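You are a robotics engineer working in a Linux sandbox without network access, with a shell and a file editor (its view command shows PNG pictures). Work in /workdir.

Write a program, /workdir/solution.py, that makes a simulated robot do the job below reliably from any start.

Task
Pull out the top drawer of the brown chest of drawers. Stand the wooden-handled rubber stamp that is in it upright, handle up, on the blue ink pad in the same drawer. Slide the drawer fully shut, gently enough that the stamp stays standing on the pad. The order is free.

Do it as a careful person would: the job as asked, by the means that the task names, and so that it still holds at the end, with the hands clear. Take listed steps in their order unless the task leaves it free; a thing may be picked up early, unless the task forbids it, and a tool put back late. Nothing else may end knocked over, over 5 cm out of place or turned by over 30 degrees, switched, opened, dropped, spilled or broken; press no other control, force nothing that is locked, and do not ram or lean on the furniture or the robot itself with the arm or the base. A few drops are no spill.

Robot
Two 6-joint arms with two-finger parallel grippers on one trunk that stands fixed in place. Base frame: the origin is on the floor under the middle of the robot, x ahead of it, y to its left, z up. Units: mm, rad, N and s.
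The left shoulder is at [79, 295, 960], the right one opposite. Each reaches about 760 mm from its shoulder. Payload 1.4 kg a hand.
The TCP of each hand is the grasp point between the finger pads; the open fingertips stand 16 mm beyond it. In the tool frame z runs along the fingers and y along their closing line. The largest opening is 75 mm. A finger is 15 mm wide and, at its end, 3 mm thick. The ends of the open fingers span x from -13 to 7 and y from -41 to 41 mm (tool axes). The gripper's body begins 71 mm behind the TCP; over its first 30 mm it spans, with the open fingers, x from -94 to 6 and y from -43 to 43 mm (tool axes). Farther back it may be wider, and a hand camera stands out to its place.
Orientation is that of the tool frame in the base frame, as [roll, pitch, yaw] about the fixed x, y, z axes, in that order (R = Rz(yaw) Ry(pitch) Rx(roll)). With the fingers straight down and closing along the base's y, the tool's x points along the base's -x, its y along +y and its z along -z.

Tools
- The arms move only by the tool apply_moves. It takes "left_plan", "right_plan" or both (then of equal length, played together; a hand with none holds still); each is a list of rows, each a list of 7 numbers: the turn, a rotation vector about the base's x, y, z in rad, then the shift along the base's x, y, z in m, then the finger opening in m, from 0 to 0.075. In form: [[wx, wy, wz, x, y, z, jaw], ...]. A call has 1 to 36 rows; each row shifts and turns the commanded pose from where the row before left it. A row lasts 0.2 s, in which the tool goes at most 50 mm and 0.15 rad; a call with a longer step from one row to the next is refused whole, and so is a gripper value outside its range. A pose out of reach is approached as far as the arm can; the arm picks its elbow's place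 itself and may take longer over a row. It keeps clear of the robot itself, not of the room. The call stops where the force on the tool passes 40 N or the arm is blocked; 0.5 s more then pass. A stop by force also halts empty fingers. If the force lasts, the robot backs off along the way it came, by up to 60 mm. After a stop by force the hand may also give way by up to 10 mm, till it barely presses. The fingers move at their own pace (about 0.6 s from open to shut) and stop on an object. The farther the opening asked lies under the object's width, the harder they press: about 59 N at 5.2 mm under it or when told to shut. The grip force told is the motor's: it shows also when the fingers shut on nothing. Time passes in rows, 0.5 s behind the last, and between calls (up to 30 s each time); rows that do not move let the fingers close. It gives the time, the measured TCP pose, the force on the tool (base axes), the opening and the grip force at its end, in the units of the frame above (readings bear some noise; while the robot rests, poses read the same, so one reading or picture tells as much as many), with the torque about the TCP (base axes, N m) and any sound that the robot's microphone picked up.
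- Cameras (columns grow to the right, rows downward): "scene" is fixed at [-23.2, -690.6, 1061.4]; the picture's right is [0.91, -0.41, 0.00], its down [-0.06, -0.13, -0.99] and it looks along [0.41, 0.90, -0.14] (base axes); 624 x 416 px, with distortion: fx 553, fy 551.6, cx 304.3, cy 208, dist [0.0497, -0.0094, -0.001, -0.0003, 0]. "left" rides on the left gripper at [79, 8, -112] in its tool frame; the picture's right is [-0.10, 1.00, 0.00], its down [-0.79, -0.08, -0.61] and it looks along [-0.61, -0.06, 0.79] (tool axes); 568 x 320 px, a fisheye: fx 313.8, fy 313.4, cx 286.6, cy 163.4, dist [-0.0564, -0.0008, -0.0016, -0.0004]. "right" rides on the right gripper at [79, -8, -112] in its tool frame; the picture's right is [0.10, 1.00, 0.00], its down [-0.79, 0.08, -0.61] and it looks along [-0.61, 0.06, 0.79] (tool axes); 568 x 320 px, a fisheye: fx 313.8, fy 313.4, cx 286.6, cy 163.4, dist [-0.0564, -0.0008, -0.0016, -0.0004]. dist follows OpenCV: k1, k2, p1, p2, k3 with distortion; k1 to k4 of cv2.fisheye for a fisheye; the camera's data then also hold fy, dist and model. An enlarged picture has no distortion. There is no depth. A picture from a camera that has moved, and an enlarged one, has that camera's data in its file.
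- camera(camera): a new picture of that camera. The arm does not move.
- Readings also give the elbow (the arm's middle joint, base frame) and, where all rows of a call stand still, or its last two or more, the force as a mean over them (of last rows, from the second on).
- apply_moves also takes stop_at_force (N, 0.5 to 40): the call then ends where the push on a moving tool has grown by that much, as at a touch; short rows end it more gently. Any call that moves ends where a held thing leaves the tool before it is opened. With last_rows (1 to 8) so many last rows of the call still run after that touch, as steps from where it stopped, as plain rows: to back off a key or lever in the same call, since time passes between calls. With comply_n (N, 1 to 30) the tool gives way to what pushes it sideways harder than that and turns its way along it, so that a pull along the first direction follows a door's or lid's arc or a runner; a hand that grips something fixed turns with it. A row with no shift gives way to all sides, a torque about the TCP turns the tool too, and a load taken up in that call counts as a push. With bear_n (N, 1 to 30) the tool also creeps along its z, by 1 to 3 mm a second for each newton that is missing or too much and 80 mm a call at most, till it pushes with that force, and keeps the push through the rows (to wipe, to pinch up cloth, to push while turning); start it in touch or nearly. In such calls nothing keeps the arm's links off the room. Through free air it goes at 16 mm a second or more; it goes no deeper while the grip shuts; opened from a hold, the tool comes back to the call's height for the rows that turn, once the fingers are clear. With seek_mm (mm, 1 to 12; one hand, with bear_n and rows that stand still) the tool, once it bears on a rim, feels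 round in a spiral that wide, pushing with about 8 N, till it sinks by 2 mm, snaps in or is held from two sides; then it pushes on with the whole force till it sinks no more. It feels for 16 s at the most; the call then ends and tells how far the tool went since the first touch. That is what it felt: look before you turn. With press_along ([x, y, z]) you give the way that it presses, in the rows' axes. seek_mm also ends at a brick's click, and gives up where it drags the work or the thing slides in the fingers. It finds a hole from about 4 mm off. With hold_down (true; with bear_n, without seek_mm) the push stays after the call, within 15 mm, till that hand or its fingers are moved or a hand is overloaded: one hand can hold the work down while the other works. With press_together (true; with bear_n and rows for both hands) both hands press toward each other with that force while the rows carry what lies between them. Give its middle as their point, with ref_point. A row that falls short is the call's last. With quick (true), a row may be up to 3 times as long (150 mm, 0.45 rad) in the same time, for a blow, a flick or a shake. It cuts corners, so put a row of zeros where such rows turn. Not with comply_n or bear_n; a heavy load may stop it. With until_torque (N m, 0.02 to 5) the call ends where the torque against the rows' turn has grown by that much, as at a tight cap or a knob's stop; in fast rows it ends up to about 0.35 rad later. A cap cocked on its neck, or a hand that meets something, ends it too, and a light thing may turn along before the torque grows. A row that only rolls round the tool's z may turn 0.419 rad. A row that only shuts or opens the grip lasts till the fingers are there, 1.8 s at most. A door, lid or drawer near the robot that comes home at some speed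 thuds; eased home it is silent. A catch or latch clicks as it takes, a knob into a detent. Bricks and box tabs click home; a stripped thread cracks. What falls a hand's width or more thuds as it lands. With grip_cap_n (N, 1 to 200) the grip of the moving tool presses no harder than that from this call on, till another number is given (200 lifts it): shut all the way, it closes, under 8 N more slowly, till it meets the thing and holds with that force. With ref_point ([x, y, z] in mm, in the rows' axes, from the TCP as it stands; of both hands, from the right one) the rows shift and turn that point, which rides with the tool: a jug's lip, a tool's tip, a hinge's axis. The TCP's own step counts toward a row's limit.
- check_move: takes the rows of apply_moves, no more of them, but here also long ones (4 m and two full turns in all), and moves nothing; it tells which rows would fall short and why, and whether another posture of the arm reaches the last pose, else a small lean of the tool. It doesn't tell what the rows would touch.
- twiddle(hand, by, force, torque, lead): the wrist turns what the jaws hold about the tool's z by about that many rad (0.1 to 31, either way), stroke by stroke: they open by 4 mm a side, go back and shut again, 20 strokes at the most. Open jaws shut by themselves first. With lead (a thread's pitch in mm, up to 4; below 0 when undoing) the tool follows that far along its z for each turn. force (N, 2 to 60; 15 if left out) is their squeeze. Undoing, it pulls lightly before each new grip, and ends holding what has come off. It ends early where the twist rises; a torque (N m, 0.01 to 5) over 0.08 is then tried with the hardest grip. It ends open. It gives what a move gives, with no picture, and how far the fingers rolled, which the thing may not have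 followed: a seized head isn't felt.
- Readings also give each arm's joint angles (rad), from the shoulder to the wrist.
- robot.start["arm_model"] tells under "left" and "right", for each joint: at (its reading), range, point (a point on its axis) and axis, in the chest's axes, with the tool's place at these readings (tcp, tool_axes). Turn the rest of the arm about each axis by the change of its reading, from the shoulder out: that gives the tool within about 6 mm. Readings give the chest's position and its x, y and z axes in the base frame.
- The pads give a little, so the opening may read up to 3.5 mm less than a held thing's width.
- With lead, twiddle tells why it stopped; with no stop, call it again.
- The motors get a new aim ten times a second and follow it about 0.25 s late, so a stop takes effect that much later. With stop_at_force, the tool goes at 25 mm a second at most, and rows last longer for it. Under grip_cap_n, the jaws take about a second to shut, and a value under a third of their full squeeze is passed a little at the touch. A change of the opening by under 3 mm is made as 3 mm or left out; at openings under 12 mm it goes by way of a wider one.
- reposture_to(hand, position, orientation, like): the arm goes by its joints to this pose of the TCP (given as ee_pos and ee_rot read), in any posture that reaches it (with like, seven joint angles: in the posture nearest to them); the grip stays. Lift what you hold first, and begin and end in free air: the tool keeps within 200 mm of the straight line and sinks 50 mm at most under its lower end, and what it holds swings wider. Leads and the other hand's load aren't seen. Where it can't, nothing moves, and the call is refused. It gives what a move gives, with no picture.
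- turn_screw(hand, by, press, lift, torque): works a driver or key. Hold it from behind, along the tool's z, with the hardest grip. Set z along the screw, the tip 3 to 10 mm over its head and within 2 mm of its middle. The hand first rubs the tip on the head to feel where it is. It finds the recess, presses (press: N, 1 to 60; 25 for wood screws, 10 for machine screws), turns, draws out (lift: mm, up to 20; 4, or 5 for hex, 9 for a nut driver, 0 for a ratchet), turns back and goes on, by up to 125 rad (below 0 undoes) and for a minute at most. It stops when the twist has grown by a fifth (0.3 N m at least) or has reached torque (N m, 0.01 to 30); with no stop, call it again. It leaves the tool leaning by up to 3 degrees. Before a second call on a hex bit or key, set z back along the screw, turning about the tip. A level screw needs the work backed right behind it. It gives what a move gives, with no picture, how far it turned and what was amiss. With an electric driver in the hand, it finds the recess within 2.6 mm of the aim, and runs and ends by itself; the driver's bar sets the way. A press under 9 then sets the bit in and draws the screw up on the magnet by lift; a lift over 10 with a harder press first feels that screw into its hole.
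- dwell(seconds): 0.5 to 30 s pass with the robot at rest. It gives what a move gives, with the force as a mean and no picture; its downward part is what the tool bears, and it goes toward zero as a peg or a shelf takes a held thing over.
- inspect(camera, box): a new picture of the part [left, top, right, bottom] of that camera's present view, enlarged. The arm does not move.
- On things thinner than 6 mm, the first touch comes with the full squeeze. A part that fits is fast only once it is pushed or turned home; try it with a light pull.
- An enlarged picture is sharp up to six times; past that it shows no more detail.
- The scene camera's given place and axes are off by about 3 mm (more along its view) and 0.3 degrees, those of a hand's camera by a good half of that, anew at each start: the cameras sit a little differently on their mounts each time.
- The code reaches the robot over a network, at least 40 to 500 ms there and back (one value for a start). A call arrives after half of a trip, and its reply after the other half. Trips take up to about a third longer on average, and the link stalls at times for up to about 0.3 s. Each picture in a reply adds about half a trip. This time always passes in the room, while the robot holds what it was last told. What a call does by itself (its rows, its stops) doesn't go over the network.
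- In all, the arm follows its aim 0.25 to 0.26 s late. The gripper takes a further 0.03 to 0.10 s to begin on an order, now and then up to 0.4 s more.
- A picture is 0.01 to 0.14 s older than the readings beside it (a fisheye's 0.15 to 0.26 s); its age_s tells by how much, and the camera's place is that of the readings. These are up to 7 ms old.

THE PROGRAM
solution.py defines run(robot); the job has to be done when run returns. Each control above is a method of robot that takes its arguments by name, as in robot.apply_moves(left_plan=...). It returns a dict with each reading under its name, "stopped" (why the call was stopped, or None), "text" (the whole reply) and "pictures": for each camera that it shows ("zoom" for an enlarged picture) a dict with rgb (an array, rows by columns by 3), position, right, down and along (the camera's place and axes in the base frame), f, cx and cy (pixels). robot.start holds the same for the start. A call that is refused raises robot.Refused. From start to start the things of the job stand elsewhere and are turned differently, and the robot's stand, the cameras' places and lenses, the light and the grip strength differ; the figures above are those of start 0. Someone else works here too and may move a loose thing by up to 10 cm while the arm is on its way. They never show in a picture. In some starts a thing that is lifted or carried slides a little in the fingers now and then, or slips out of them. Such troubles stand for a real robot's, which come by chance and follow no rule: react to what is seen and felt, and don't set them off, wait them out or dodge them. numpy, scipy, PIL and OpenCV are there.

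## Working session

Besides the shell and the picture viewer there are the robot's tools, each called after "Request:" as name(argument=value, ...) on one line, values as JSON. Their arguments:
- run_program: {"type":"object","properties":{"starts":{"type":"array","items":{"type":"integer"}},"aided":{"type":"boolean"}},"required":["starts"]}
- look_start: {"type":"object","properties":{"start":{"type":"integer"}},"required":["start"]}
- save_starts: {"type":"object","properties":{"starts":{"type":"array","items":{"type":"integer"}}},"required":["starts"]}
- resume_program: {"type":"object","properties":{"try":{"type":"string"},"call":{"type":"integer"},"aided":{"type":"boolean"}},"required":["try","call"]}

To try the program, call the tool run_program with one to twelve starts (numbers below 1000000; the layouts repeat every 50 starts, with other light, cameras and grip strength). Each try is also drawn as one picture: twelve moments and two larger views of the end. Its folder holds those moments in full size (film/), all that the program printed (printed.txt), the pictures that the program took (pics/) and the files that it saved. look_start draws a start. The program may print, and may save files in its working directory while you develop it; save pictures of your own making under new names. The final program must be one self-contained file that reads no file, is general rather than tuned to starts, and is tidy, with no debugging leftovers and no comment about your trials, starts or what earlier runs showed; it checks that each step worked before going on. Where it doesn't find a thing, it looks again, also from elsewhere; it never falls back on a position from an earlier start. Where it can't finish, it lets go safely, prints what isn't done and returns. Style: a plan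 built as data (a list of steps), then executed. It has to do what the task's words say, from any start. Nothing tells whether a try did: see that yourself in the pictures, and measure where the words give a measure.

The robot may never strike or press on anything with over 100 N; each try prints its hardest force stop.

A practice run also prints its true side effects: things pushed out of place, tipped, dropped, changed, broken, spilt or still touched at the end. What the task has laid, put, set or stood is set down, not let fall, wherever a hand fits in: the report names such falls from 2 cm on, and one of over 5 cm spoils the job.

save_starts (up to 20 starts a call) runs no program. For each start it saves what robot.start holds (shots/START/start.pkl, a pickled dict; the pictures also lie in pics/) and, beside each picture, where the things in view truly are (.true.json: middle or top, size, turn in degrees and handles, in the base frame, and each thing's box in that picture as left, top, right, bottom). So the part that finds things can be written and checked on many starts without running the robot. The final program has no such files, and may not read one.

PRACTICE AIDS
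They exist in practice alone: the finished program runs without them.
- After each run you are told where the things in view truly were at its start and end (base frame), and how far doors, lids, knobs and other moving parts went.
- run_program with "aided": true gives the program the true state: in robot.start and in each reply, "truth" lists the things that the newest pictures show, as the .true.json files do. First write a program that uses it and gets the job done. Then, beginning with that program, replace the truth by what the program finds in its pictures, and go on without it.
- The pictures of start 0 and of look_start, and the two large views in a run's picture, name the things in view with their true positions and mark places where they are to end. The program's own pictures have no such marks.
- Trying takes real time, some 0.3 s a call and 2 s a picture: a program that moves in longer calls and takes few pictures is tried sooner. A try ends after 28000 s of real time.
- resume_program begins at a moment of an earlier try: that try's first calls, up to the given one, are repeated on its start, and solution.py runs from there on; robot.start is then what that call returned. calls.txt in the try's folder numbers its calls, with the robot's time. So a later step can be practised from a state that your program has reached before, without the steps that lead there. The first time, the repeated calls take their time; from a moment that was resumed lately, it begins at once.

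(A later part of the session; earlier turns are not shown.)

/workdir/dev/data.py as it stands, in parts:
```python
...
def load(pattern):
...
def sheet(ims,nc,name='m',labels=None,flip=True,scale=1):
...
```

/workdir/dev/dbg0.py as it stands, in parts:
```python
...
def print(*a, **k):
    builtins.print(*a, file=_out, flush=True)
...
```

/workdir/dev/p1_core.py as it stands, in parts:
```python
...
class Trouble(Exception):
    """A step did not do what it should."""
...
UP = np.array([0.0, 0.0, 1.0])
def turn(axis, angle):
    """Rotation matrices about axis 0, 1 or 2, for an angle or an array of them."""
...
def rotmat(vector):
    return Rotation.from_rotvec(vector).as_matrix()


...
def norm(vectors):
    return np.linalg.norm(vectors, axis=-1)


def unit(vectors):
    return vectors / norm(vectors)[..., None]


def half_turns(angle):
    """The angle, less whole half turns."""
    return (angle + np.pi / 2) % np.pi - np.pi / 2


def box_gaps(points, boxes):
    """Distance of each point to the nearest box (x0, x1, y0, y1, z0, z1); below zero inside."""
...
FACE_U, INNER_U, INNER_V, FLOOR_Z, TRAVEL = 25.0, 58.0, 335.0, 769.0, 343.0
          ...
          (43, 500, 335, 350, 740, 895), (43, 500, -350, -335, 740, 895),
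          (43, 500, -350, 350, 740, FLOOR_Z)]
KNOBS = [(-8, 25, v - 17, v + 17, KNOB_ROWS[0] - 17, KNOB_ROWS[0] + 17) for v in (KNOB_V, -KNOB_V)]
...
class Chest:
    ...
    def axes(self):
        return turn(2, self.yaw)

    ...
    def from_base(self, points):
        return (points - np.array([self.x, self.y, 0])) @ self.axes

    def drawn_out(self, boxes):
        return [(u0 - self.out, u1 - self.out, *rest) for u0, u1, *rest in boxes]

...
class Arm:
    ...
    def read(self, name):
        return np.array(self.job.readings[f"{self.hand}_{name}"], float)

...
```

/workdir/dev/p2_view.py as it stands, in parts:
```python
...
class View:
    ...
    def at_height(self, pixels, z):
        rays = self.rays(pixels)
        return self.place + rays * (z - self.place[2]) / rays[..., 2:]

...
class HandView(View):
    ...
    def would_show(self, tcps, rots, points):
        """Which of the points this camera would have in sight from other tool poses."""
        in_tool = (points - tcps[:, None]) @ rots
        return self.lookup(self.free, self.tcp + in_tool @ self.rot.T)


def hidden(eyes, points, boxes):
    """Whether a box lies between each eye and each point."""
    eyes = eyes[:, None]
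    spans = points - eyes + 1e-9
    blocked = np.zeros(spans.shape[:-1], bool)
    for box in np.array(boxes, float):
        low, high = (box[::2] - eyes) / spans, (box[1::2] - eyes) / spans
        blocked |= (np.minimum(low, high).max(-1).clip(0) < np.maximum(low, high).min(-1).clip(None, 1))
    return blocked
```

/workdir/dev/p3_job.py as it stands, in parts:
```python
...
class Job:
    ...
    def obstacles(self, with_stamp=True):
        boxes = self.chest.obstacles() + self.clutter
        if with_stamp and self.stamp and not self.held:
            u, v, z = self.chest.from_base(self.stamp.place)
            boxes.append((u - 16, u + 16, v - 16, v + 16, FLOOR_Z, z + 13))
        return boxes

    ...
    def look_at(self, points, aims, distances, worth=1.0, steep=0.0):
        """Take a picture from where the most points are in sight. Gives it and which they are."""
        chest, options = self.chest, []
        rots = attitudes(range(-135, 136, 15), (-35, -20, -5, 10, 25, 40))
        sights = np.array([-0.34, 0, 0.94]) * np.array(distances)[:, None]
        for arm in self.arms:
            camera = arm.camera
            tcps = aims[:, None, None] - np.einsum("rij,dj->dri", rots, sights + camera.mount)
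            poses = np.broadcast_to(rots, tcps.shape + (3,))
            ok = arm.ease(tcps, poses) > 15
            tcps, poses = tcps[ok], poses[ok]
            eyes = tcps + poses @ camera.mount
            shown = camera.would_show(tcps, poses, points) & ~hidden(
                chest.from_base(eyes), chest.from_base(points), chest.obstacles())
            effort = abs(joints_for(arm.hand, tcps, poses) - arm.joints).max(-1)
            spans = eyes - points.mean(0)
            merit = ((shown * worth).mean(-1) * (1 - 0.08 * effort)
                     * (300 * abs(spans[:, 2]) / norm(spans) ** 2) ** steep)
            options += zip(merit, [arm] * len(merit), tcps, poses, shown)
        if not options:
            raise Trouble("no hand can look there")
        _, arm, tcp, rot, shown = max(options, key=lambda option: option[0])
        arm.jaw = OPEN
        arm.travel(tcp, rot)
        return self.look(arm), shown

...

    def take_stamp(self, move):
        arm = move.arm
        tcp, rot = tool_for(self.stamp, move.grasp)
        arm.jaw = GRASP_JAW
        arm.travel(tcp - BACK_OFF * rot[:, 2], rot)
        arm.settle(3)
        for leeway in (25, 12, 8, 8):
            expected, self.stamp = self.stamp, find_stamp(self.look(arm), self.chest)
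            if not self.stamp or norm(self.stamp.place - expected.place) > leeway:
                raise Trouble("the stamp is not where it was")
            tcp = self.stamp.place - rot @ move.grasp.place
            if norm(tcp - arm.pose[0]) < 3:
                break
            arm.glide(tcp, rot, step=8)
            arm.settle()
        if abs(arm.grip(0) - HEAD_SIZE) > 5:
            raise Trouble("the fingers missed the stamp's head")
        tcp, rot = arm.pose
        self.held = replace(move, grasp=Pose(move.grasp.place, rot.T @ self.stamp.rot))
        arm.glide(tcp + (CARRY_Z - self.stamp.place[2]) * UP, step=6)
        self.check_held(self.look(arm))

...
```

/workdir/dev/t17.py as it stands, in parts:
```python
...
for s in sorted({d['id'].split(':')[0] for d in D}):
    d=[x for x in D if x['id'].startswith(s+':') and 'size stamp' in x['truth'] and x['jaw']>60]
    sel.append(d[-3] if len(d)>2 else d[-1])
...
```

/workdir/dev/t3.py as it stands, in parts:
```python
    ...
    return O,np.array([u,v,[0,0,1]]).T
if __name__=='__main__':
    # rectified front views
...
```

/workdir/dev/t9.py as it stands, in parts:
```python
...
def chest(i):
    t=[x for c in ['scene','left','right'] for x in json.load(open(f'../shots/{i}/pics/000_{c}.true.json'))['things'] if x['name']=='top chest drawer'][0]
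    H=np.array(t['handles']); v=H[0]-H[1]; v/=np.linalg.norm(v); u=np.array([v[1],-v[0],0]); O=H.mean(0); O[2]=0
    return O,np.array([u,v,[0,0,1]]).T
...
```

View /workdir/pics/m.png

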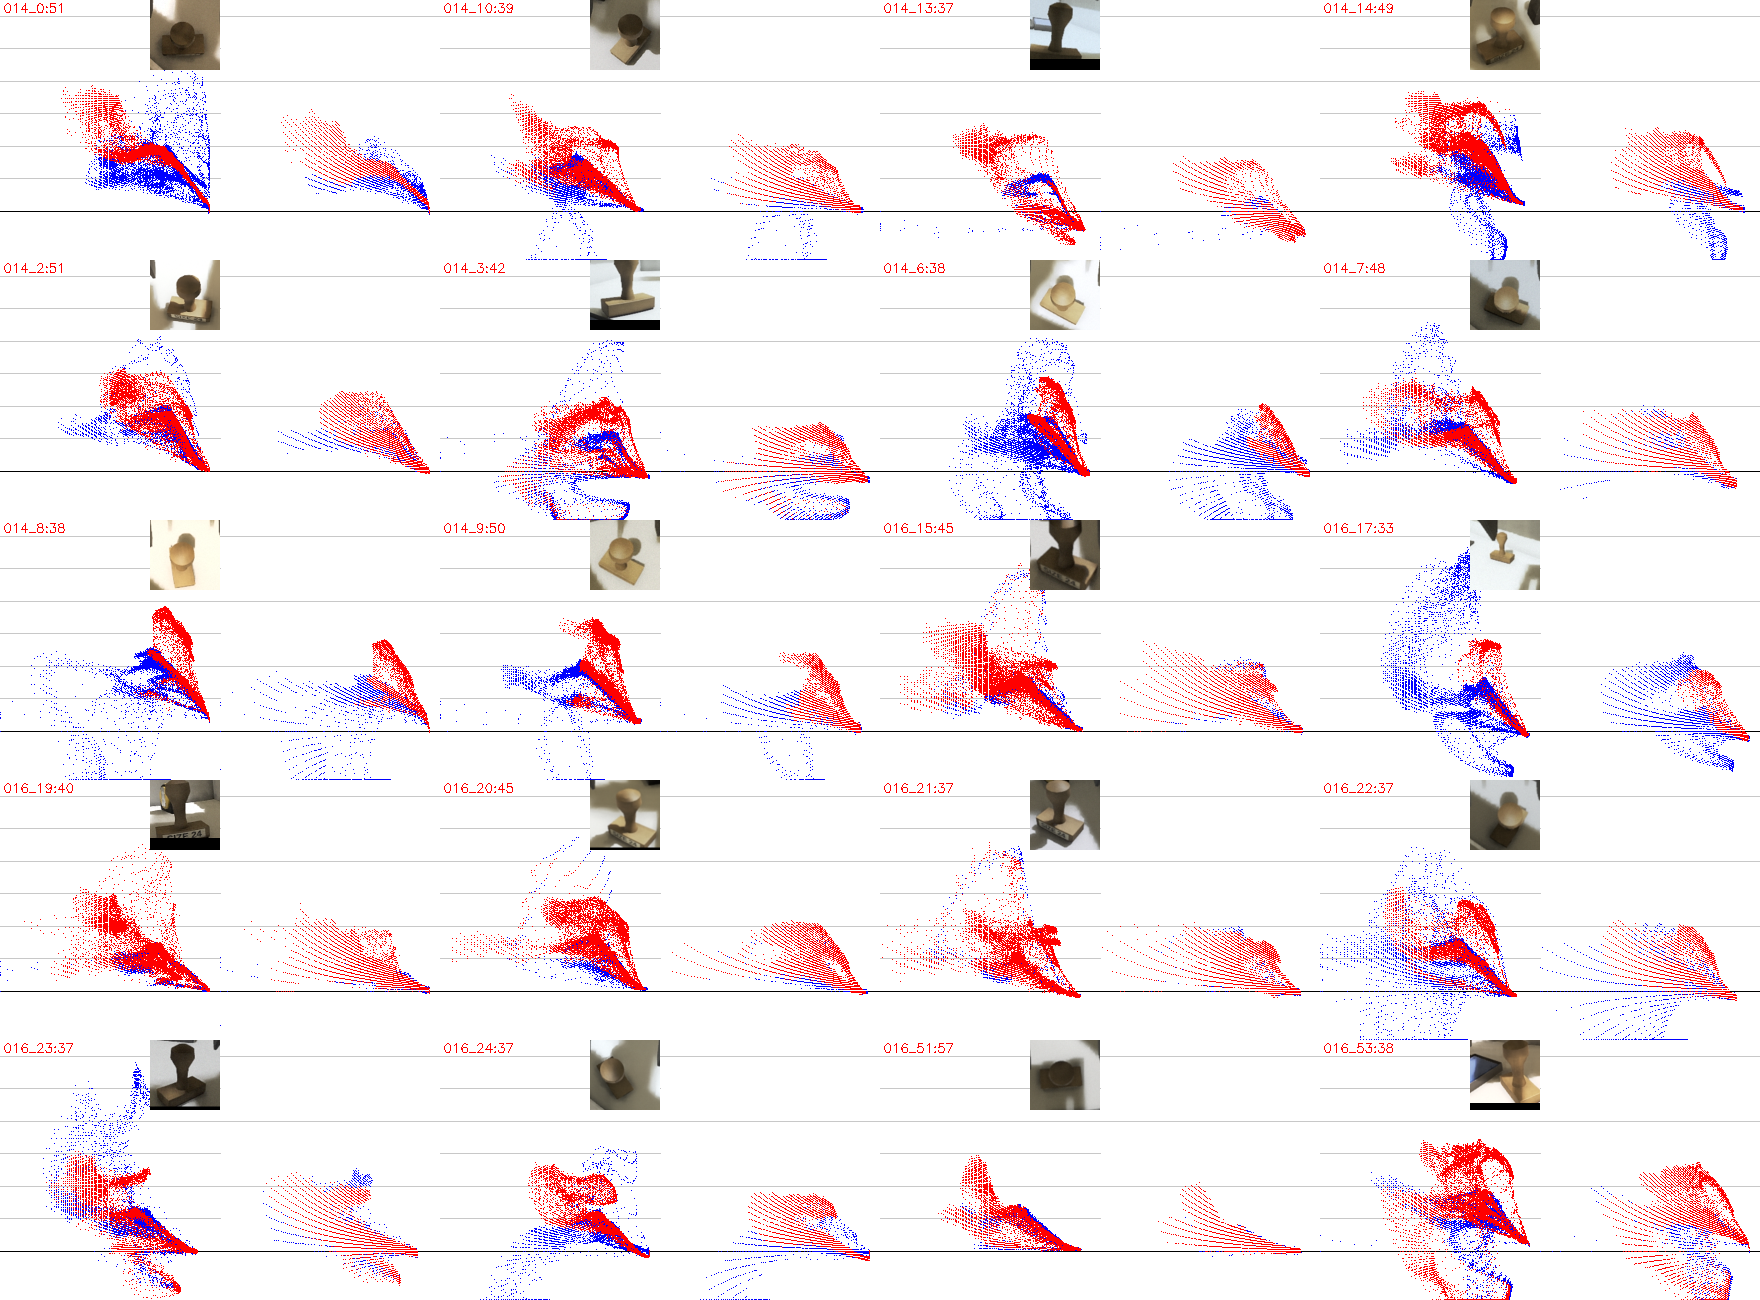

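```bash
cd /workdir/dev && python - <<'E'
s=open('p2_view.py').read()
a=s.index('def hidden(')
s=s[:a]+'''def free_range(eyes, rays, boxes):
    """How far each ray goes from its eye before it meets a box."""
    ranges = np.full(rays.shape[:-1], 1e4)
    for box in np.array(boxes, float):
        low, high = (box[::2] - eyes) / (rays + 1e-9), (box[1::2] - eyes) / (rays + 1e-9)
        entry = np.minimum(low, high).max(-1).clip(0)
        ranges = np.where(entry < np.maximum(low, high).min(-1), np.minimum(ranges, entry), ranges)
    return ranges


def grow(mask, by):
    """The mask, wider by so many pixels all round (narrower below zero)."""
    disc = cv2.getStructuringElement(cv2.MORPH_ELLIPSE, (2 * abs(by) + 1,) * 2)
    return (cv2.dilate if by > 0 else cv2.erode)(mask.astype(np.uint8), disc) > 0


'''
open('p2_view.py','w').write(s)
s=open('p3_job.py').read()
s=s.replace('''            shown = camera.would_show(tcps, poses, points) & ~hidden(
                chest.from_base(eyes), chest.from_base(points), chest.obstacles())
''','''            lines = (points - eyes[:, None]) @ chest.axes
            shown = camera.would_show(tcps, poses, points) & (
                free_range(chest.from_base(eyes)[:, None], unit(lines), chest.obstacles()) > norm(lines))
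''')
open('p3_job.py','w').write(s)
E
cat > p2b_things.py <<'E'
# ---------------------------------------------------------------- the things in the drawer

HEAD_Z, HEAD_SIZE = 66.0, 29.0
FELT_Z = FLOOR_Z + 13.5


@dataclass(frozen=True)
class Pose:
    """The middle of the stamp's head or of the pad's felt, and its axes (x along the long side)."""
    place: np.ndarray
    rot: np.ndarray

    @property
    def yaw(self):
        return np.arctan2(self.rot[1, 0], self.rot[0, 0])

    def carry(self, points):
        return self.place + np.asarray(points) @ self.rot.T


def slab(length, width, heights):
    return np.array(list(product(np.linspace(-length, length, 3) / 2, np.linspace(-width, width, 3) / 2, heights)))


def lathed(*profile):
    ring = turn(2, np.arange(16) * np.pi / 8)[..., 0]
    return np.vstack([radius * ring + height * UP for height, radius in profile])


# Shapes are lists of convex parts.
STAMP = [part - HEAD_Z * UP for part in (
    slab(62, 30, (4, 18)), lathed((18, 8.7), (28.5, 6.5)), lathed((28.5, 6.5), (47, 7.6)),
    lathed((47, 7.6), (60, 14.5), (70, 14), (78, 3)))]
FELT = [slab(102, 64, (0,))]


class Sight:
    """What a hand camera shows of the open drawer, as maps from -1 (no) over 0 (hidden) to 1 (yes)."""

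    def __init__(self, view, chest):
        self.view, self.chest = view, chest
        height, width = view.free.shape
        grid = np.stack(np.meshgrid(np.arange(1.5, width, 4), np.arange(1.5, height, 4)), -1)
        eye, rays = chest.from_base(view.place), view.rays(grid) @ chest.axes
        hits = eye + rays * free_range(eye, rays, chest.obstacles())[..., None]
        inside = box_gaps(hits, chest.drawn_out([(INNER_U, 500, -INNER_V, INNER_V, FLOOR_Z, 890)])) < 1
        inside = cv2.resize(inside.astype(np.uint8), (width, height))
        self.sure, self.maybe = grow(inside, -8) & view.free, grow(inside, 14) & view.free

        red, green, blue = np.log(cv2.GaussianBlur(view.rgb.astype(np.float32), (0, 0), 1) + 8).transpose(2, 0, 1)
        self.logs = red, green, blue
        warm = self.beyond_floor(red - 0.6 * green - 0.4 * blue, green)
        self.warm = warm
        self.wood = self.known((warm - 0.075) / 0.03)

    def beyond_floor(self, tint, brightness):
        """By how much the tint exceeds that of the drawer's white lining, lit or in shadow."""
        tints, levels = tint[self.sure], brightness[self.sure]
        lit = levels > np.percentile(levels, 90) - 0.1
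        white, top = np.median(tints[lit]), np.median(levels[lit])
        shade = (levels < top - 0.7) & (levels > top - 1.5) & (tints - white < 0.3) & (tints - white > 0)
        cap = np.percentile(tints[shade] - white, 70) if shade.sum() > 3000 else 0.18
        self.info = white, top, cap, shade.sum()
        return tint - white - np.clip(0.2 * (top - brightness), 0, cap)

    def known(self, score):
        score = score.clip(-1, 1)
        return np.where(self.sure, score, score.clip(0) * self.maybe).astype(np.float32)


E
cat > lib.py <<'E'
import pickle,sys,glob,json,time
src=''.join(open('/workdir/dev/'+f).read() for f in ('p1_core.py','p2_view.py','p2b_things.py'))
exec(src)
from PIL import Image
np.set_printoptions(precision=2,suppress=True,linewidth=170)
def pose(r,h): return np.array(r[h+'_ee_pos']),Rotation.from_euler('xyz',r[h+'_ee_rot']).as_matrix()
E
cat > t18.py <<'E'
from data import *
D=load('01[46]_*')
rng=np.random.default_rng(int(sys.argv[1]))
sel=[D[i] for i in rng.choice(len(D),15,replace=False)]
ims=[];labs=[]
for d in sel:
    t=time.time(); S=Sight(d['view'],d['chest']); print(d['id'],np.array(S.info),round(time.time()-t,2))
    m=(S.warm*600+80).clip(0,255).astype('u1'); im=np.dstack([m]*3); im[S.wood>0,2]=0; im[~S.sure,0]//=2; im[~S.maybe]=(0,0,60)
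    ims+=[d['view'].rgb,im]; labs+=[d['id'],'']
sheet(ims,6,labels=labs,scale=.56)
E
python t18.py 0
```

```text
014_6:49 [   -0.01     5.51     0.17 25043.  ] 0.04
016_21:53 [   -0.01     5.38     0.11 33906.  ] 0.03
016_60:26 [  -0.01    5.46    0.18 2698.  ] 0.02
016_21:57 [   -0.01     5.49     0.11 24651.  ] 0.03
014_7:61 [   -0.05     5.28     0.14 48062.  ] 0.03
016_63:40 [    0.03     5.4      0.19 52589.  ] 0.03
016_51:44 [    0.01     5.49     0.12 48234.  ] 0.03
014_10:32 [   0.      5.4     0.18 3160.  ] 0.02
016_19:57 [   0.01    5.52    0.16 4478.  ] 0.02
016_19:46 [    0.01     5.47     0.12 50791.  ] 0.02
016_63:38 [    0.03     5.45     0.2  30858.  ] 0.02
014_10:55 [    0.01     5.37     0.14 15258.  ] 0.03
014_0:54 [    0.       5.57     0.24 12578.  ] 0.03
014_2:58 [    0.       5.48     0.2  14074.  ] 0.03
016_22:42 [   -0.02     5.3      0.18 35617.  ] 0.03
```

View /workdir/pics/m.png

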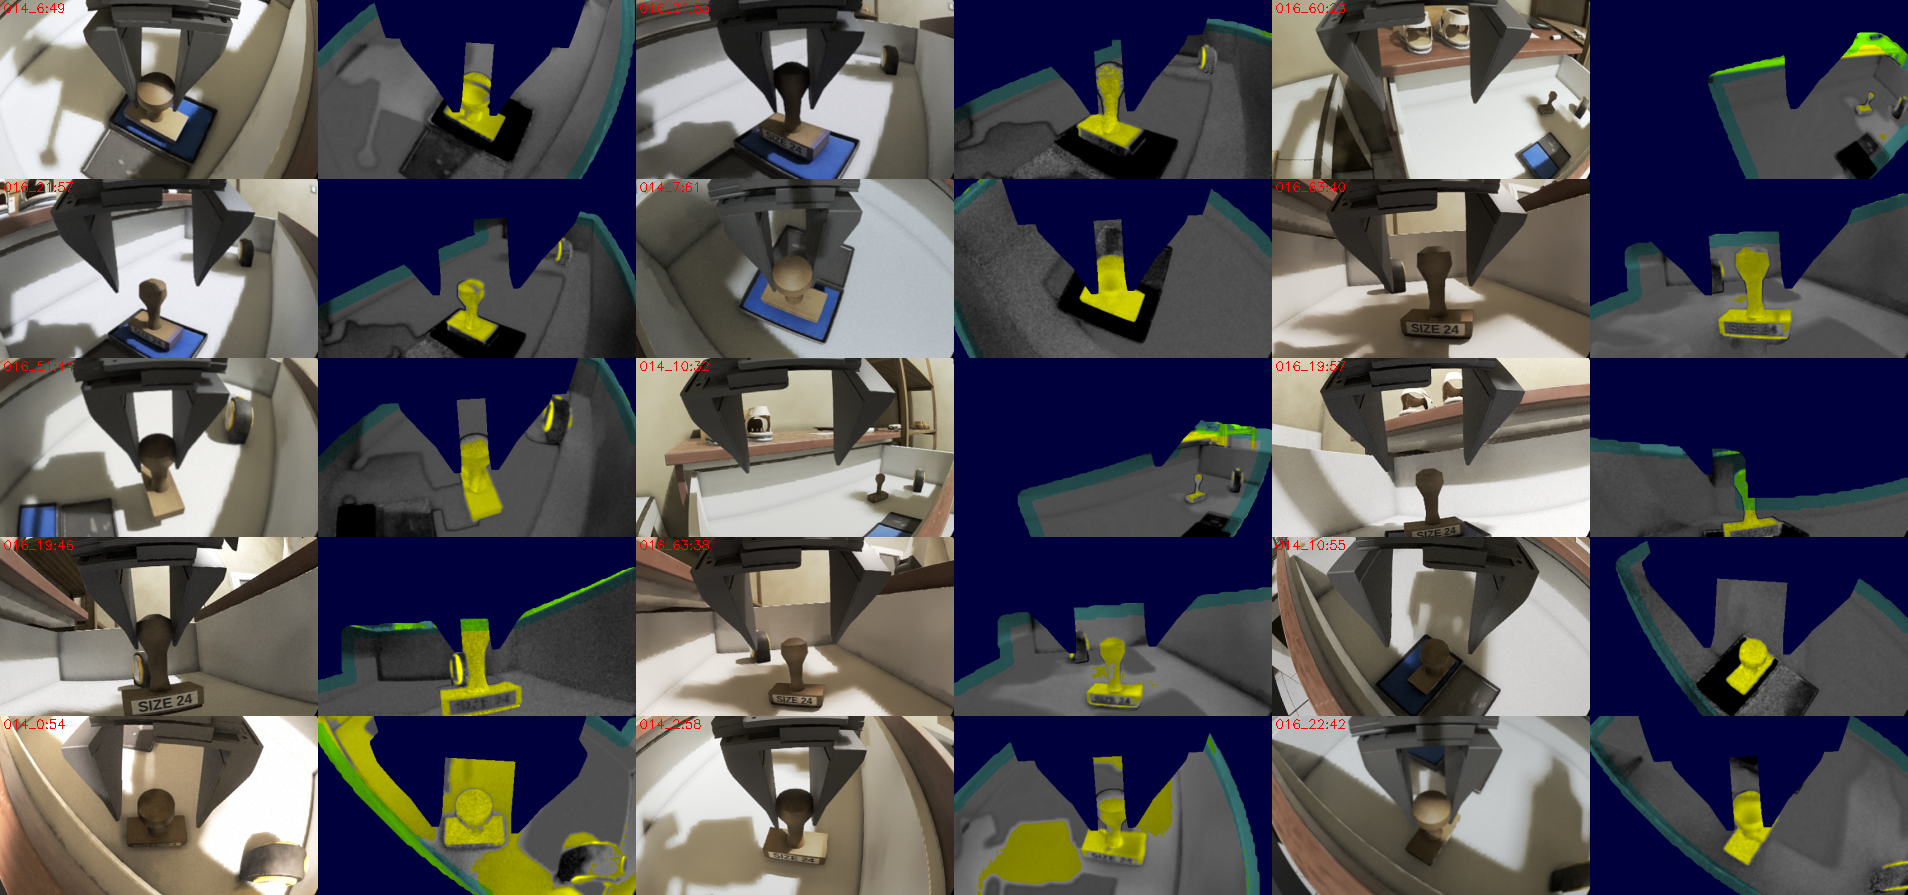

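```bash
cd /workdir/dev && python - <<'E'
s=open('p1_core.py').read()
s=s.replace("""          (43, 500, -350, 350, 740, FLOOR_Z)]""","""          (43, 500, -350, 350, 740, FLOOR_Z), (485, 500, -350, 350, 740, 925)]""")
open('p1_core.py','w').write(s)
s=open('p2b_things.py').read()
a=s.index('class Sight:')
s=s[:a]+'''class Sight:
    """What a hand camera shows of the open drawer, as maps from -1 (no) over 0 (hidden) to 1 (yes)."""

    def __init__(self, view, chest):
        self.view, self.chest = view, chest
        height, width = view.free.shape
        grid = np.stack(np.meshgrid(np.arange(1.5, width, 4), np.arange(1.5, height, 4)), -1)
        eye, rays = chest.from_base(view.place), view.rays(grid) @ chest.axes
        hits = eye + rays * free_range(eye, rays, chest.obstacles())[..., None]
        inside = box_gaps(hits, chest.drawn_out([(INNER_U, 500, -INNER_V, INNER_V, FLOOR_Z, 926)])) < 1
        inside = cv2.resize(inside.astype(np.uint8), (width, height))
        self.sure, self.maybe = grow(inside, -8) & view.free, grow(inside, 20) & view.free
        if self.sure.sum() < 3000:
            raise Trouble("the camera does not look into the drawer")

        red, green, blue = cv2.split(np.log(cv2.GaussianBlur(view.rgb.astype(np.float32), (0, 0), 1) + 8))
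        lit = self.sure & (green > np.percentile(green[self.sure], 90) - 0.1)
        red, green, blue = (channel - np.median(channel[lit]) for channel in (red, green, blue))
        self.logs = red, green, blue
        warm = red - 0.6 * green - 0.4 * blue
        self.warm = warm = warm - self.shadow_tint(warm, -green)
        self.wood = self.known(warm, 0.06, 0.4)
        self.felt = self.known(blue - red, 0.17, 0.4)

    def shadow_tint(self, tint, darkness):
        """The tint of the drawer's white lining, which grows with the depth of the shadow on it."""
        tints, depths = tint[self.sure], darkness[self.sure]
        curve = np.minimum(0.2 * darkness, 0.14)
        for depth in np.arange(0.1, 1.5, 0.1):
            alike = np.sort(tints[abs(depths - depth) < 0.08])
            if len(alike) > 2000:
                curve = np.maximum(curve, alike[-2000] * (darkness / depth).clip(None, 1))
        return curve.clip(0).astype(np.float32)

    def known(self, value, least, share):
        """Where the value passes both `least` and a share of its nearby peak."""
        limit = np.maximum(least, share * cv2.dilate(cv2.blur(value, (3, 3)), np.ones((7, 7))))
        score = (3 * (value / limit - 1)).clip(-1, 1)
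        return np.where(self.sure, score, score.clip(0) * self.maybe).astype(np.float32)

    def outline(self, shape, pose, corner=(0, 0), zoom=1.0, size=None):
        """The shape's silhouette, drawn into a zoomed window of the picture."""
        mask = np.zeros(size or self.sure.shape, np.uint8)
        pixels = (self.view.pixels(pose.carry(np.vstack(shape))) - corner + 0.5) * zoom - 0.5
        for part in np.split(np.rint(16 * pixels).astype(np.int32), np.cumsum([len(p) for p in shape[:-1]])):
            cv2.fillConvexPoly(mask, cv2.convexHull(part), 1, shift=4)
        return mask

    def blobs(self, score, height, areas):
        """Pixels of the largest patches whose area, at that height, lies in the range (in mm2)."""
        count, labels = cv2.connectedComponents(grow((score > 0) & self.sure, 2).astype(np.uint8))
        found = []
        for label in range(1, count):
            pixels = np.argwhere((labels == label) & (score > 0))[:, ::-1].astype(float)
            span = self.view.at_height(pixels.mean(0), height) - self.view.place
            area = len(pixels) * min(norm(span), 800) ** 2 / self.view.focal.prod()
            if len(pixels) > 25 and areas[0] < area < areas[1]:
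                found.append((area, pixels))
        return [pixels for _, pixels in sorted(found, key=lambda blob: -blob[0])[:3]]

    def centred(self, shape, rot, height, pixels):
        """The pose at this height that puts the shape's silhouette over the pixels."""
        target = aim = pixels.mean(0)
        for _ in range(3):
            ray = self.view.rays(aim)
            reach = np.clip((height - self.view.place[2]) / min(ray[2], -0.01), 90, 800)
            pose = Pose(self.view.place + reach * ray, rot)
            aim = aim + target - self.view.pixels(pose.carry(np.vstack(shape))).mean(0)
        return pose

    def fit(self, shape, score, start, height, doubt=(4, 0.045), tries=500):
        """Fit a shape's silhouette to a map. Its height (mm) and tilt are known within `doubt`."""
        view = self.view
        pixels = view.pixels(start.carry(np.vstack(shape)))
        extent = np.ptp(pixels, axis=0).max()
        side, zoom = int(1.7 * extent) + 20, 200 / extent
        corner = np.rint((pixels.min(0) + pixels.max(0) - side) / 2)
        shift = np.c_[zoom * np.eye(2), zoom * (0.5 - corner) - 0.5]
        window = cv2.warpAffine(score, shift, (int(side * zoom),) * 2)
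        gains = np.where(window > 0, window, 0.6 * window)
        sight = unit(start.place - view.place)
        across = unit(np.cross(sight, view.axes[:, 1]))
        steps = np.array([across, np.cross(sight, across), 3 * sight]) * norm(start.place - view.place) / 60
        height_doubt = np.hypot(doubt[0], 0.04 * norm((start.place - view.tcp)[:2]))

        def pose_for(x):
            return Pose(start.place + x[:3] @ steps, rotmat([*(0.05 * x[3:5]), 0]) @ turn(2, 0.2 * x[5]) @ start.rot)

        def cost(x):
            pose = pose_for(x)
            mask = self.outline(shape, pose, corner, zoom, window.shape)
            prior = ((pose.place[2] - height) / height_doubt) ** 2 + (0.05 * norm(x[3:5]) / doubt[1]) ** 2
            return prior / 2 - cv2.mean(gains, mask)[0] * cv2.countNonZero(mask) / (120 * zoom)

        x = np.zeros(6)
        for size in (1, 0.4):
            x = minimize(cost, x, method="Nelder-Mead", options=dict(
                initial_simplex=x + size * np.eye(7, 6, -1), maxfev=tries // 2, xatol=0.03, fatol=0.02)).x
        mask = self.outline(shape, pose_for(x), corner, zoom, window.shape) > 0
        hits, misses = (window[mask] > 0).sum(), (window[mask] < 0).sum()
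        strays = (window[grow(mask, 25) & ~mask] > 0).sum()
        return Fit(pose_for(x), hits / (hits + misses + strays + 1), (hits + misses) / mask.sum(), cost(x))


@dataclass(frozen=True)
class Fit:
    pose: Pose
    match: float
    shown: float
    cost: float


def find_stamp(sight):
    fits = []
    for pixels in sight.blobs(sight.wood, FLOOR_Z + 35, (300, 7000)):
        starts = [sight.centred(STAMP, turn(2, yaw), FLOOR_Z + HEAD_Z, pixels) for yaw in np.arange(4) * np.pi / 4]
        rough = min((sight.fit(STAMP, sight.wood, start, FLOOR_Z + HEAD_Z, tries=120) for start in starts), key=lambda fit: fit.cost)
        fits.append(sight.fit(STAMP, sight.wood, Pose(rough.pose.place, turn(2, rough.pose.yaw)), FLOOR_Z + HEAD_Z))
    return max(fits, key=lambda fit: fit.match * min(fit.shown, 0.7), default=None)


def find_pad(sight, stamp=None):
    score = sight.felt
    if stamp:
        score = np.where(grow(sight.outline(STAMP + [slab(62, 30, (-HEAD_Z,))], stamp), 4), score.clip(0), score)
    fits = []
    for pixels in sight.blobs(score, FELT_Z, (400, 12000)):
        starts = [sight.centred(FELT, turn(2, yaw), FELT_Z, pixels) for yaw in np.arange(4) * np.pi / 4]
        rough = min((sight.fit(FELT, score, start, FELT_Z, tries=120) for start in starts), key=lambda fit: fit.cost)
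        fits.append(sight.fit(FELT, score, Pose(rough.pose.place, turn(2, rough.pose.yaw)), FELT_Z))
    return max(fits, key=lambda fit: fit.match * min(fit.shown, 0.7), default=None)


'''
open('p2b_things.py','w').write(s)
E
cat > t19.py <<'E'
from data import *
D=load('01[46]_*')
rng=np.random.default_rng(int(sys.argv[1]))
sel=[D[i] for i in rng.choice(len(D),15,replace=False)]
ims=[];labs=[]
def edge(im,m,c): im[cv2.morphologyEx(m,cv2.MORPH_GRADIENT,np.ones((2,2)))>0]=c
for d in sel:
    t=time.time(); S=Sight(d['view'],d['chest']); f=find_stamp(S); p=find_pad(S,f and f.pose)
    T=d['truth'].get('size stamp'); P=d['truth'].get('ink pad'); o=d['id']+' '
    m=(S.warm*600+80).clip(0,255).astype('u1'); im=np.dstack([m]*3); im[S.wood>0,2]=0; im[S.felt>0]=(0,100,255); im[~S.sure,0]//=2; im[~S.maybe]=(0,0,60)
    a=d['view'].rgb.copy()
    if f:
        edge(a,S.outline(STAMP,f.pose),(0,255,0)); o+=f'S {f.match:.2f} {f.shown:.2f}'
        if T: o+=f" {f.pose.carry([0,0,-27])-T['centre']} {np.degrees(half_turns(f.pose.yaw-np.radians(T['yaw']))):.0f}"
    if p:
        edge(a,S.outline(FELT,p.pose),(255,0,0)); o+=f' P {p.match:.2f} {p.shown:.2f}'
        if P: o+=f" {p.pose.place-np.r_[P['centre'][:2],FELT_Z]-turn(2,np.radians(P['yaw']))@[0,-36,0]} {np.degrees(half_turns(p.pose.yaw-np.radians(P['yaw']))):.0f}"
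    print(o,round(time.time()-t,1))
    ims+=[a,im]; labs+=[d['id'],'']
sheet(ims,6,labels=labs,scale=.56)
E
python t19.py 0
```

```text
014_6:49 S 0.85 0.86 [ 3.06 -7.73 -8.57] 2 P 0.91 0.46 [-3.31 -1.52 -0.51] 4 0.4
016_21:53 S 0.77 0.99 [ 25.31 -35.56 -20.14] -0 P 0.84 0.70 [ 0.19 -1.58  2.42] -1 0.5
016_60:26 S 0.61 0.95 [225.3  279.    24.77] 9 P 0.98 0.95 [-38.32  23.72  -2.32] -2 0.5
016_21:57 S 0.81 1.00 [ 20.21 -24.36 -11.88] -2 P 0.87 0.58 [ 2.22 -1.95  2.45] 0 0.5
014_7:61  P 0.50 0.89 [-1.24 -1.74 -2.54] 1 0.2
016_63:40 S 0.57 1.00 [   91.79 -1550.9    -45.34] -65 0.4
016_51:44 S 0.93 0.97 [  4.57 -11.23 -16.81] -1 P 0.98 0.42 [ 2.87 -1.02  0.59] -1 0.5
014_10:32 S 0.88 0.58 [  3.31   1.4  124.5 ] -14 P 0.95 0.22 [-14.11  78.35   0.87] 87 0.6
016_19:57 S 0.40 0.17 [-89.92 -41.41 -25.  ] 13 0.2
016_19:46 S 0.26 0.98 [  14.37 -165.49  -28.32] 86 0.2
016_63:38 S 0.71 1.00 [ -4.93 -30.22   5.05] 13 0.4
014_10:55 S 0.55 1.00 [  2.12  16.07 -17.32] 2 P 0.82 0.60 [-21.78  10.83   1.19] 2 0.4
014_0:54 S 0.70 0.91 [-29.95 598.79  -0.92] -46 0.2
014_2:58 S 0.67 0.95 [  2.33 -16.36 -21.29] -2 0.2
016_22:42 S 0.92 0.91 [  4.32  -3.11 -18.52] 1 0.2
```

View /workdir/pics/m.png

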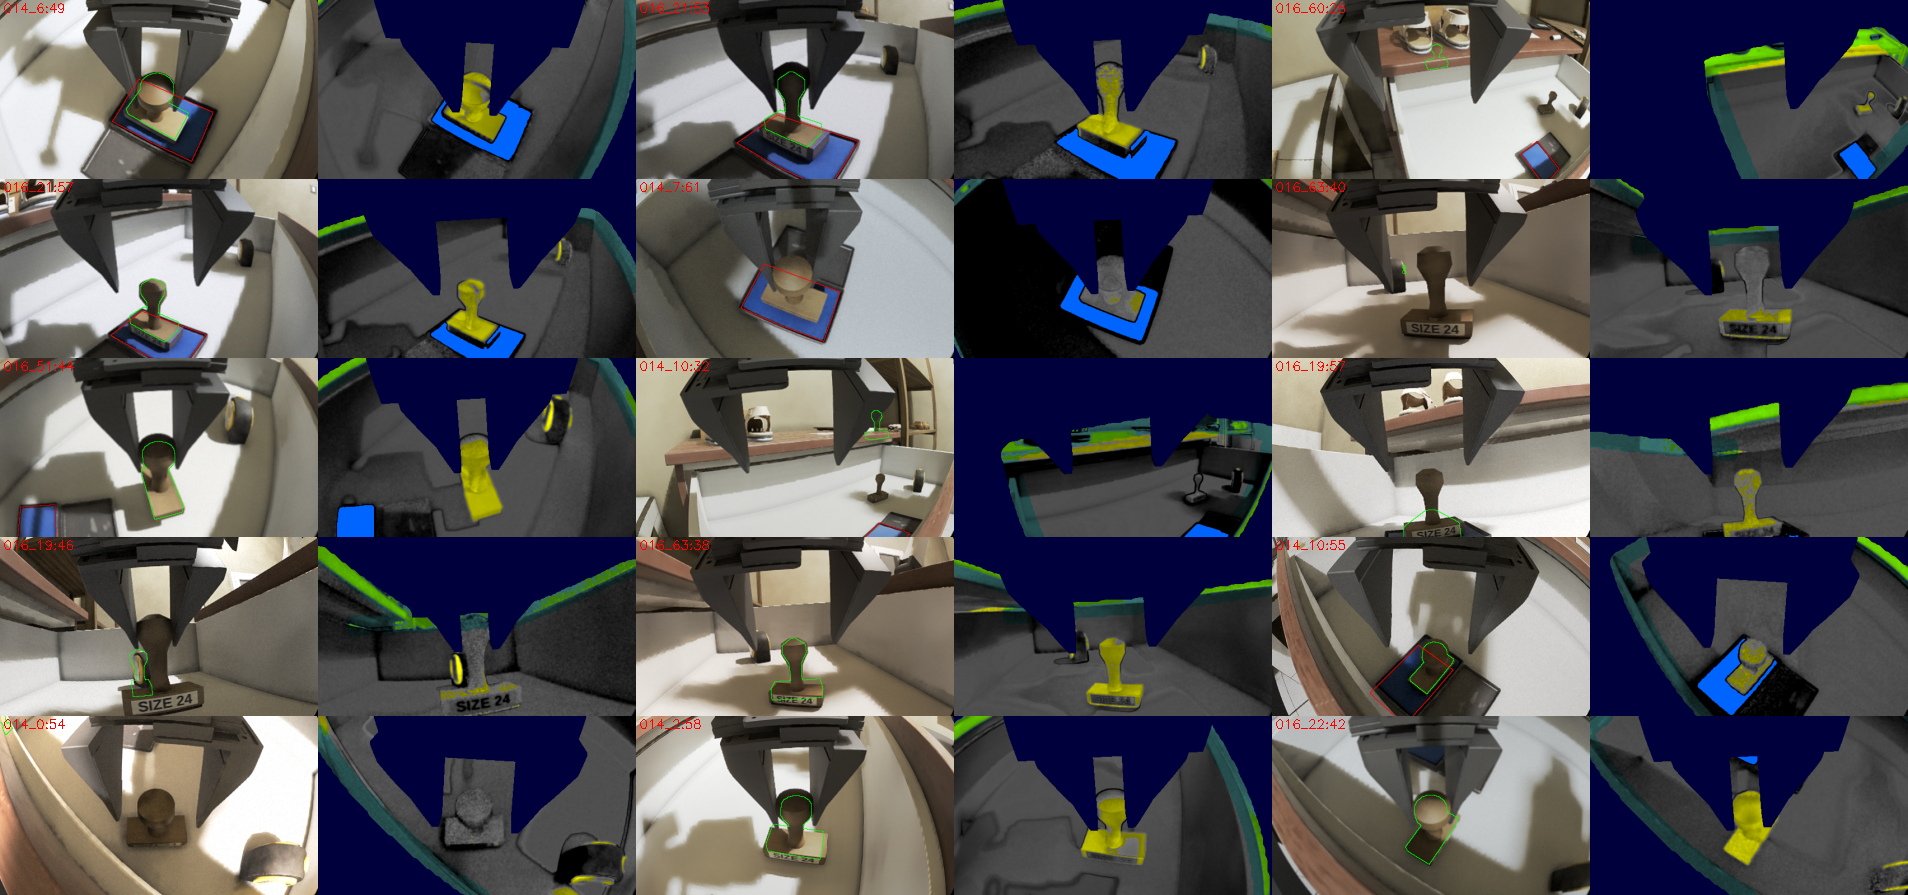

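```bash
cd /workdir/dev && python - <<'E'
s=open('p2b_things.py').read()
a=s.index('class Sight:')
s=s[:a]+'''@dataclass(frozen=True)
class Fit:
    """A fitted pose, how well its silhouette matches, and the share of it that is in sight."""
    pose: Pose
    match: float
    shown: float
    cost: float


class Sight:
    """What a hand camera shows of the open drawer, as maps from -1 (no) over 0 (hidden) to 1 (yes)."""

    def __init__(self, view, chest, stamp=None):
        self.view, self.chest = view, chest
        height, width = view.free.shape
        grid = np.stack(np.meshgrid(np.arange(1.5, width, 4), np.arange(1.5, height, 4)), -1)
        eye, rays = chest.from_base(view.place), view.rays(grid) @ chest.axes
        hits = eye + rays * free_range(eye, rays, chest.obstacles())[..., None]
        inside = box_gaps(hits, chest.drawn_out([(INNER_U, 500, -INNER_V, INNER_V, FLOOR_Z, 850)])) < 1
        inside = cv2.resize(inside.astype(np.uint8), (width, height))
        near = grow(self.outline(STAMP, stamp), 22) if stamp else np.zeros_like(view.free)
        self.sure = (grow(inside, -8) | near) & view.free
        self.maybe = (grow(inside, 20) | near) & view.free
        lining = self.sure & ~near
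        if lining.sum() < 2000:
            raise Trouble("the camera does not look into the drawer")

        soft = cv2.GaussianBlur(view.rgb.astype(np.float32), (0, 0), 1)
        logs = np.log(soft + 8)
        lit = lining & (logs[..., 1] > np.percentile(logs[lining, 1], 90) - 0.1)
        red, green, blue = cv2.split(logs - np.median(logs[lit], axis=0))
        self.logs = red, green, blue
        warm = red - 0.6 * green - 0.4 * blue
        self.warm = warm = warm - shadow_tint(warm, -green, lining)
        self.wood = self.known(warm, 0.055, 0.35)
        self.felt = self.known(blue - red, 0.17, 0.4)
        slope = norm(np.dstack([cv2.Sobel(soft, -1, *order) for order in ((1, 0), (0, 1))])) / 8
        ridge = slope / np.maximum(cv2.dilate(slope, np.ones((5, 5))), 2.5 + 0.02 * soft[..., 1])
        self.edges = (ridge ** 2 - 0.3) * self.maybe

    def known(self, value, least, share):
        """Where the value passes both `least` and a share of its nearby peak."""
        limit = np.maximum(least, share * cv2.dilate(cv2.blur(value, (3, 3)), np.ones((7, 7))))
        score = (2 * (value / limit - 1)).clip(-1, 1)
        return np.where(self.sure, score, score.clip(0) * self.maybe).astype(np.float32)

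    def outline(self, shape, pose, corner=(0, 0), zoom=1.0, size=None):
        """The shape's silhouette, drawn into a zoomed window of the picture."""
        mask = np.zeros(size or self.view.free.shape, np.uint8)
        pixels = (self.view.pixels(pose.carry(np.vstack(shape))) - corner + 0.5) * zoom - 0.5
        for part in np.split(np.rint(16 * pixels).astype(np.int32), np.cumsum([len(p) for p in shape[:-1]])):
            cv2.fillConvexPoly(mask, cv2.convexHull(part), 1, shift=4)
        return mask

    def blobs(self, score, height, areas):
        """Pixels of the largest patches whose area, at that height, lies in the range (in mm2)."""
        count, labels = cv2.connectedComponents(grow((score > 0) & self.sure, 2).astype(np.uint8))
        found = []
        for label in range(1, count):
            pixels = np.argwhere((labels == label) & (score > 0))[:, ::-1].astype(float)
            span = self.view.at_height(pixels.mean(0), height) - self.view.place
            area = len(pixels) * min(norm(span), 800) ** 2 / self.view.focal.prod()
            if len(pixels) > 25 and areas[0] < area < areas[1]:
                found.append((area, pixels))
        return [pixels for _, pixels in sorted(found, key=lambda blob: -blob[0])[:3]]

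    def centred(self, shape, rot, height, pixels):
        """A pose near this height that puts the shape's silhouette over the pixels."""
        view, reaches = self.view, np.arange(100, 800, 4.0)
        pose = Pose(view.place + 250 * view.rays(pixels.mean(0)), rot)
        for _ in range(3):
            own = np.argwhere(self.outline(shape, pose) & self.sure)[:, ::-1]
            if not len(own):
                break
            ray = view.rays(view.pixels(pose.place) + pixels.mean(0) - own.mean(0))
            by_size = norm(pose.place - view.place) * np.sqrt(0.8 * len(own) / len(pixels))
            misfit = np.hypot((view.place[2] + reaches * ray[2] - height) / 8, np.log(reaches / by_size) / 0.2)
            pose = Pose(view.place + reaches[misfit.argmin()] * ray, rot)
        return pose

    def fit(self, shape, score, start, prior, tries=600):
        """Fit a shape's silhouette to a map and to the edges; `prior` gives a pose's errors."""
        view = self.view
        pixels = view.pixels(start.carry(np.vstack(shape)))
        extent = np.ptp(pixels, axis=0).max()
        side, zoom = int(1.6 * extent) + 20, 200 / extent
        corner = np.rint((pixels.min(0) + pixels.max(0) - side) / 2)
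        shift = np.c_[zoom * np.eye(2), zoom * (0.5 - corner) - 0.5]
        window, edges = (cv2.warpAffine(image, shift, (int(side * zoom),) * 2) for image in (score, self.edges))
        gains = np.where(window > 0, window, PEN * window) / (120 * zoom)
        sight = unit(start.place - view.place)
        across = unit(np.cross(sight, view.axes[:, 1]))
        steps = np.array([across, np.cross(sight, across), 3 * sight]) * norm(start.place - view.place) / 60

        def pose_for(x):
            return Pose(start.place + x[:3] @ steps, rotmat(x[3:] * [0.05, 0.05, 0.2]) @ start.rot)

        def cost(x, sharpness):
            pose = pose_for(x)
            mask = self.outline(shape, pose, corner, zoom, window.shape)
            rim = mask - cv2.erode(mask, None)
            return (np.square(prior(pose)).sum() / 2 - cv2.mean(gains, mask)[0] * cv2.countNonZero(mask)
                    - sharpness * cv2.mean(edges, rim)[0] * cv2.countNonZero(rim))

        x = np.zeros(6)
        for size, sharpness in ((1, 0), (0.8, SH), (-0.4, SH)):
            x = minimize(cost, x, (sharpness,), "Nelder-Mead", options=dict(
                initial_simplex=x + size * np.eye(7, 6, -1), maxfev=tries // 3, xatol=0.03, fatol=0.02)).x
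        mask = self.outline(shape, pose_for(x), corner, zoom, window.shape) > 0
        hits, misses = (window[mask] > 0).sum(), (window[mask] < 0).sum()
        strays = (window[grow(mask, 25) & ~mask] > 0).sum()
        return Fit(pose_for(x), hits / (hits + misses + strays + 1), (hits + misses) / max(mask.sum(), 1), cost(x, SH))

    def level(self, height, up=UP, play=4.0, wobble=0.045):
        """The prior for a thing that rests at this height, with this axis of its own upward."""
        def errors(pose):
            doubt = np.hypot(play, 0.04 * norm((pose.place - self.view.tcp)[:2]))
            return np.r_[(pose.place[2] - height) / doubt, (pose.rot @ up - UP) / wobble]
        return errors

PEN, SH = 0.35, 0.04


def shadow_tint(tint, darkness, lining):
    """The tint of the drawer's white lining, which grows with the depth of the shadow on it."""
    tints, depths = tint[lining], darkness[lining]
    curve = np.minimum(0.2 * darkness, 0.14)
    for depth in np.arange(0.1, 1.5, 0.1):
        alike = np.sort(tints[abs(depths - depth) < 0.08])
        if len(alike) > 2000:
            curve = np.maximum(curve, alike[-2000] * (darkness / depth).clip(None, 1))
    return curve.clip(0).astype(np.float32)


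def search(sight, shape, score, height, areas):
    fits = []
    for pixels in sight.blobs(score, height - 30 * (shape is STAMP), areas):
        starts = [sight.centred(shape, turn(2, yaw), height, pixels) for yaw in np.arange(4) * np.pi / 4]
        rough = min((sight.fit(shape, score, start, sight.level(height), 150) for start in starts), key=lambda fit: fit.cost)
        fits.append(sight.fit(shape, score, rough.pose, sight.level(height)))
    return max(fits, key=lambda fit: fit.match * min(fit.shown, 0.7), default=None)


'''
open('p2b_things.py','w').write(s)
E
cat > t20.py <<'E'
from data import *
import data
D=[d for d in load('016_*') if 'take_stamp' in d['tag'] and d['jaw']>60]
def edge(im,m,c): im[cv2.morphologyEx(m,cv2.MORPH_GRADIENT,np.ones((2,2)))>0]=c
def crop(S,shape,pose,side=170,z=1.6):
    c=S.view.pixels(pose.carry(np.vstack(shape))); c=np.rint((c.min(0)+c.max(0)-side)/2)
    M=np.c_[z*np.eye(2),z*(0.5-c)-0.5]; n=int(side*z)
    im=cv2.warpAffine(S.view.rgb,M,(n,n),flags=cv2.INTER_CUBIC); im=(255*(im/255)**.7).astype('u1')
    m=S.outline(shape,pose,c,z,(n,n)); r=(m-cv2.erode(m,None))>0; yy,xx=np.indices(r.shape); im[r&((xx+yy)%4<2)]=(0,255,0)
    return im
if __name__=='__main__':
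  ims=[];labs=[]
  for d in D:
    t=time.time(); T=d['truth']['size stamp']; g=Pose(*d['e']['stamp'])
    S=Sight(d['view'],d['chest'],g); f=search(S,STAMP,S.wood,835,(300,9000))
    if f:
        print(d['id'],f"{f.match:.2f} {f.shown:.2f}",(f.pose.place-g.place)@d['view'].rot,f"yaw {np.degrees(half_turns(f.pose.yaw-g.yaw)):.0f} tilt",np.degrees(f.pose.rot[:2,2]),round(time.time()-t,1))
        ims.append(crop(S,STAMP,f.pose)); labs.append(d['id'])
    else: print(d['id'],None)
  sheet(ims,7,labels=labs)
E
python t20.py
```

```text
016_15:40 0.82 1.00 [-10.57  -2.66  -1.87] yaw 0 tilt [ 0.56 -0.46] 0.9
016_15:45 0.72 1.00 [-6.37 -1.84 -1.17] yaw 1 tilt [0.6  1.53] 0.8
016_15:47 0.75 1.00 [-8.73 -3.32 -0.73] yaw 1 tilt [-0.64 -1.21] 0.9
016_19:40 0.68 0.89 [ 0.14  3.42 -1.72] yaw -52 tilt [ 1.43 -0.8 ] 0.4
016_19:43 0.55 0.74 [ 14.28   6.07 -35.3 ] yaw 37 tilt [-0.3   1.53] 0.4
016_20:45 0.80 0.98 [ 3.34  0.64 -4.21] yaw -7 tilt [ 1.33 -2.87] 0.9
016_20:47 0.77 1.00 [ 1.95  2.73 -0.02] yaw -4 tilt [ 1.28 -2.08] 0.8
016_21:37 0.77 1.00 [-15.67   0.7    5.33] yaw -3 tilt [ 0.1 -1.8] 0.4
016_21:42 0.78 1.00 [-16.16  -1.36   7.96] yaw -0 tilt [-0.48 -0.43] 0.4
016_22:37 0.94 1.00 [ 1.69 -5.72 -0.81] yaw 3 tilt [0.72 1.82] 0.5
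016_22:39 0.93 1.00 [ 4.48 -4.71  0.  ] yaw 2 tilt [0.88 1.88] 0.5
016_23:37 0.86 0.99 [-0.31 -2.53 -3.76] yaw 2 tilt [-2.59  2.76] 0.8
016_23:40 0.87 1.00 [-2.56 -0.18 -0.71] yaw 4 tilt [-2.62  1.76] 0.8
016_24:37 0.90 1.00 [-4.44 16.54 -0.59] yaw -3 tilt [-2.28 -2.64] 0.5
016_24:39 0.94 0.98 [-1.5  15.34  2.02] yaw -3 tilt [-1.27 -2.01] 0.5
016_51:37 0.69 0.97 [ 21.28  -3.29 -18.64] yaw 57 tilt [ 3.17 -1.03] 0.4Traceback (most recent call last):
  File "/workdir/dev/t20.py", line 15, in <module>
    S=Sight(d['view'],d['chest'],g); f=search(S,STAMP,S.wood,835,(300,9000))
  File "<string>", line 523, in __init__
lib.Trouble: the camera does not look into the drawer
```

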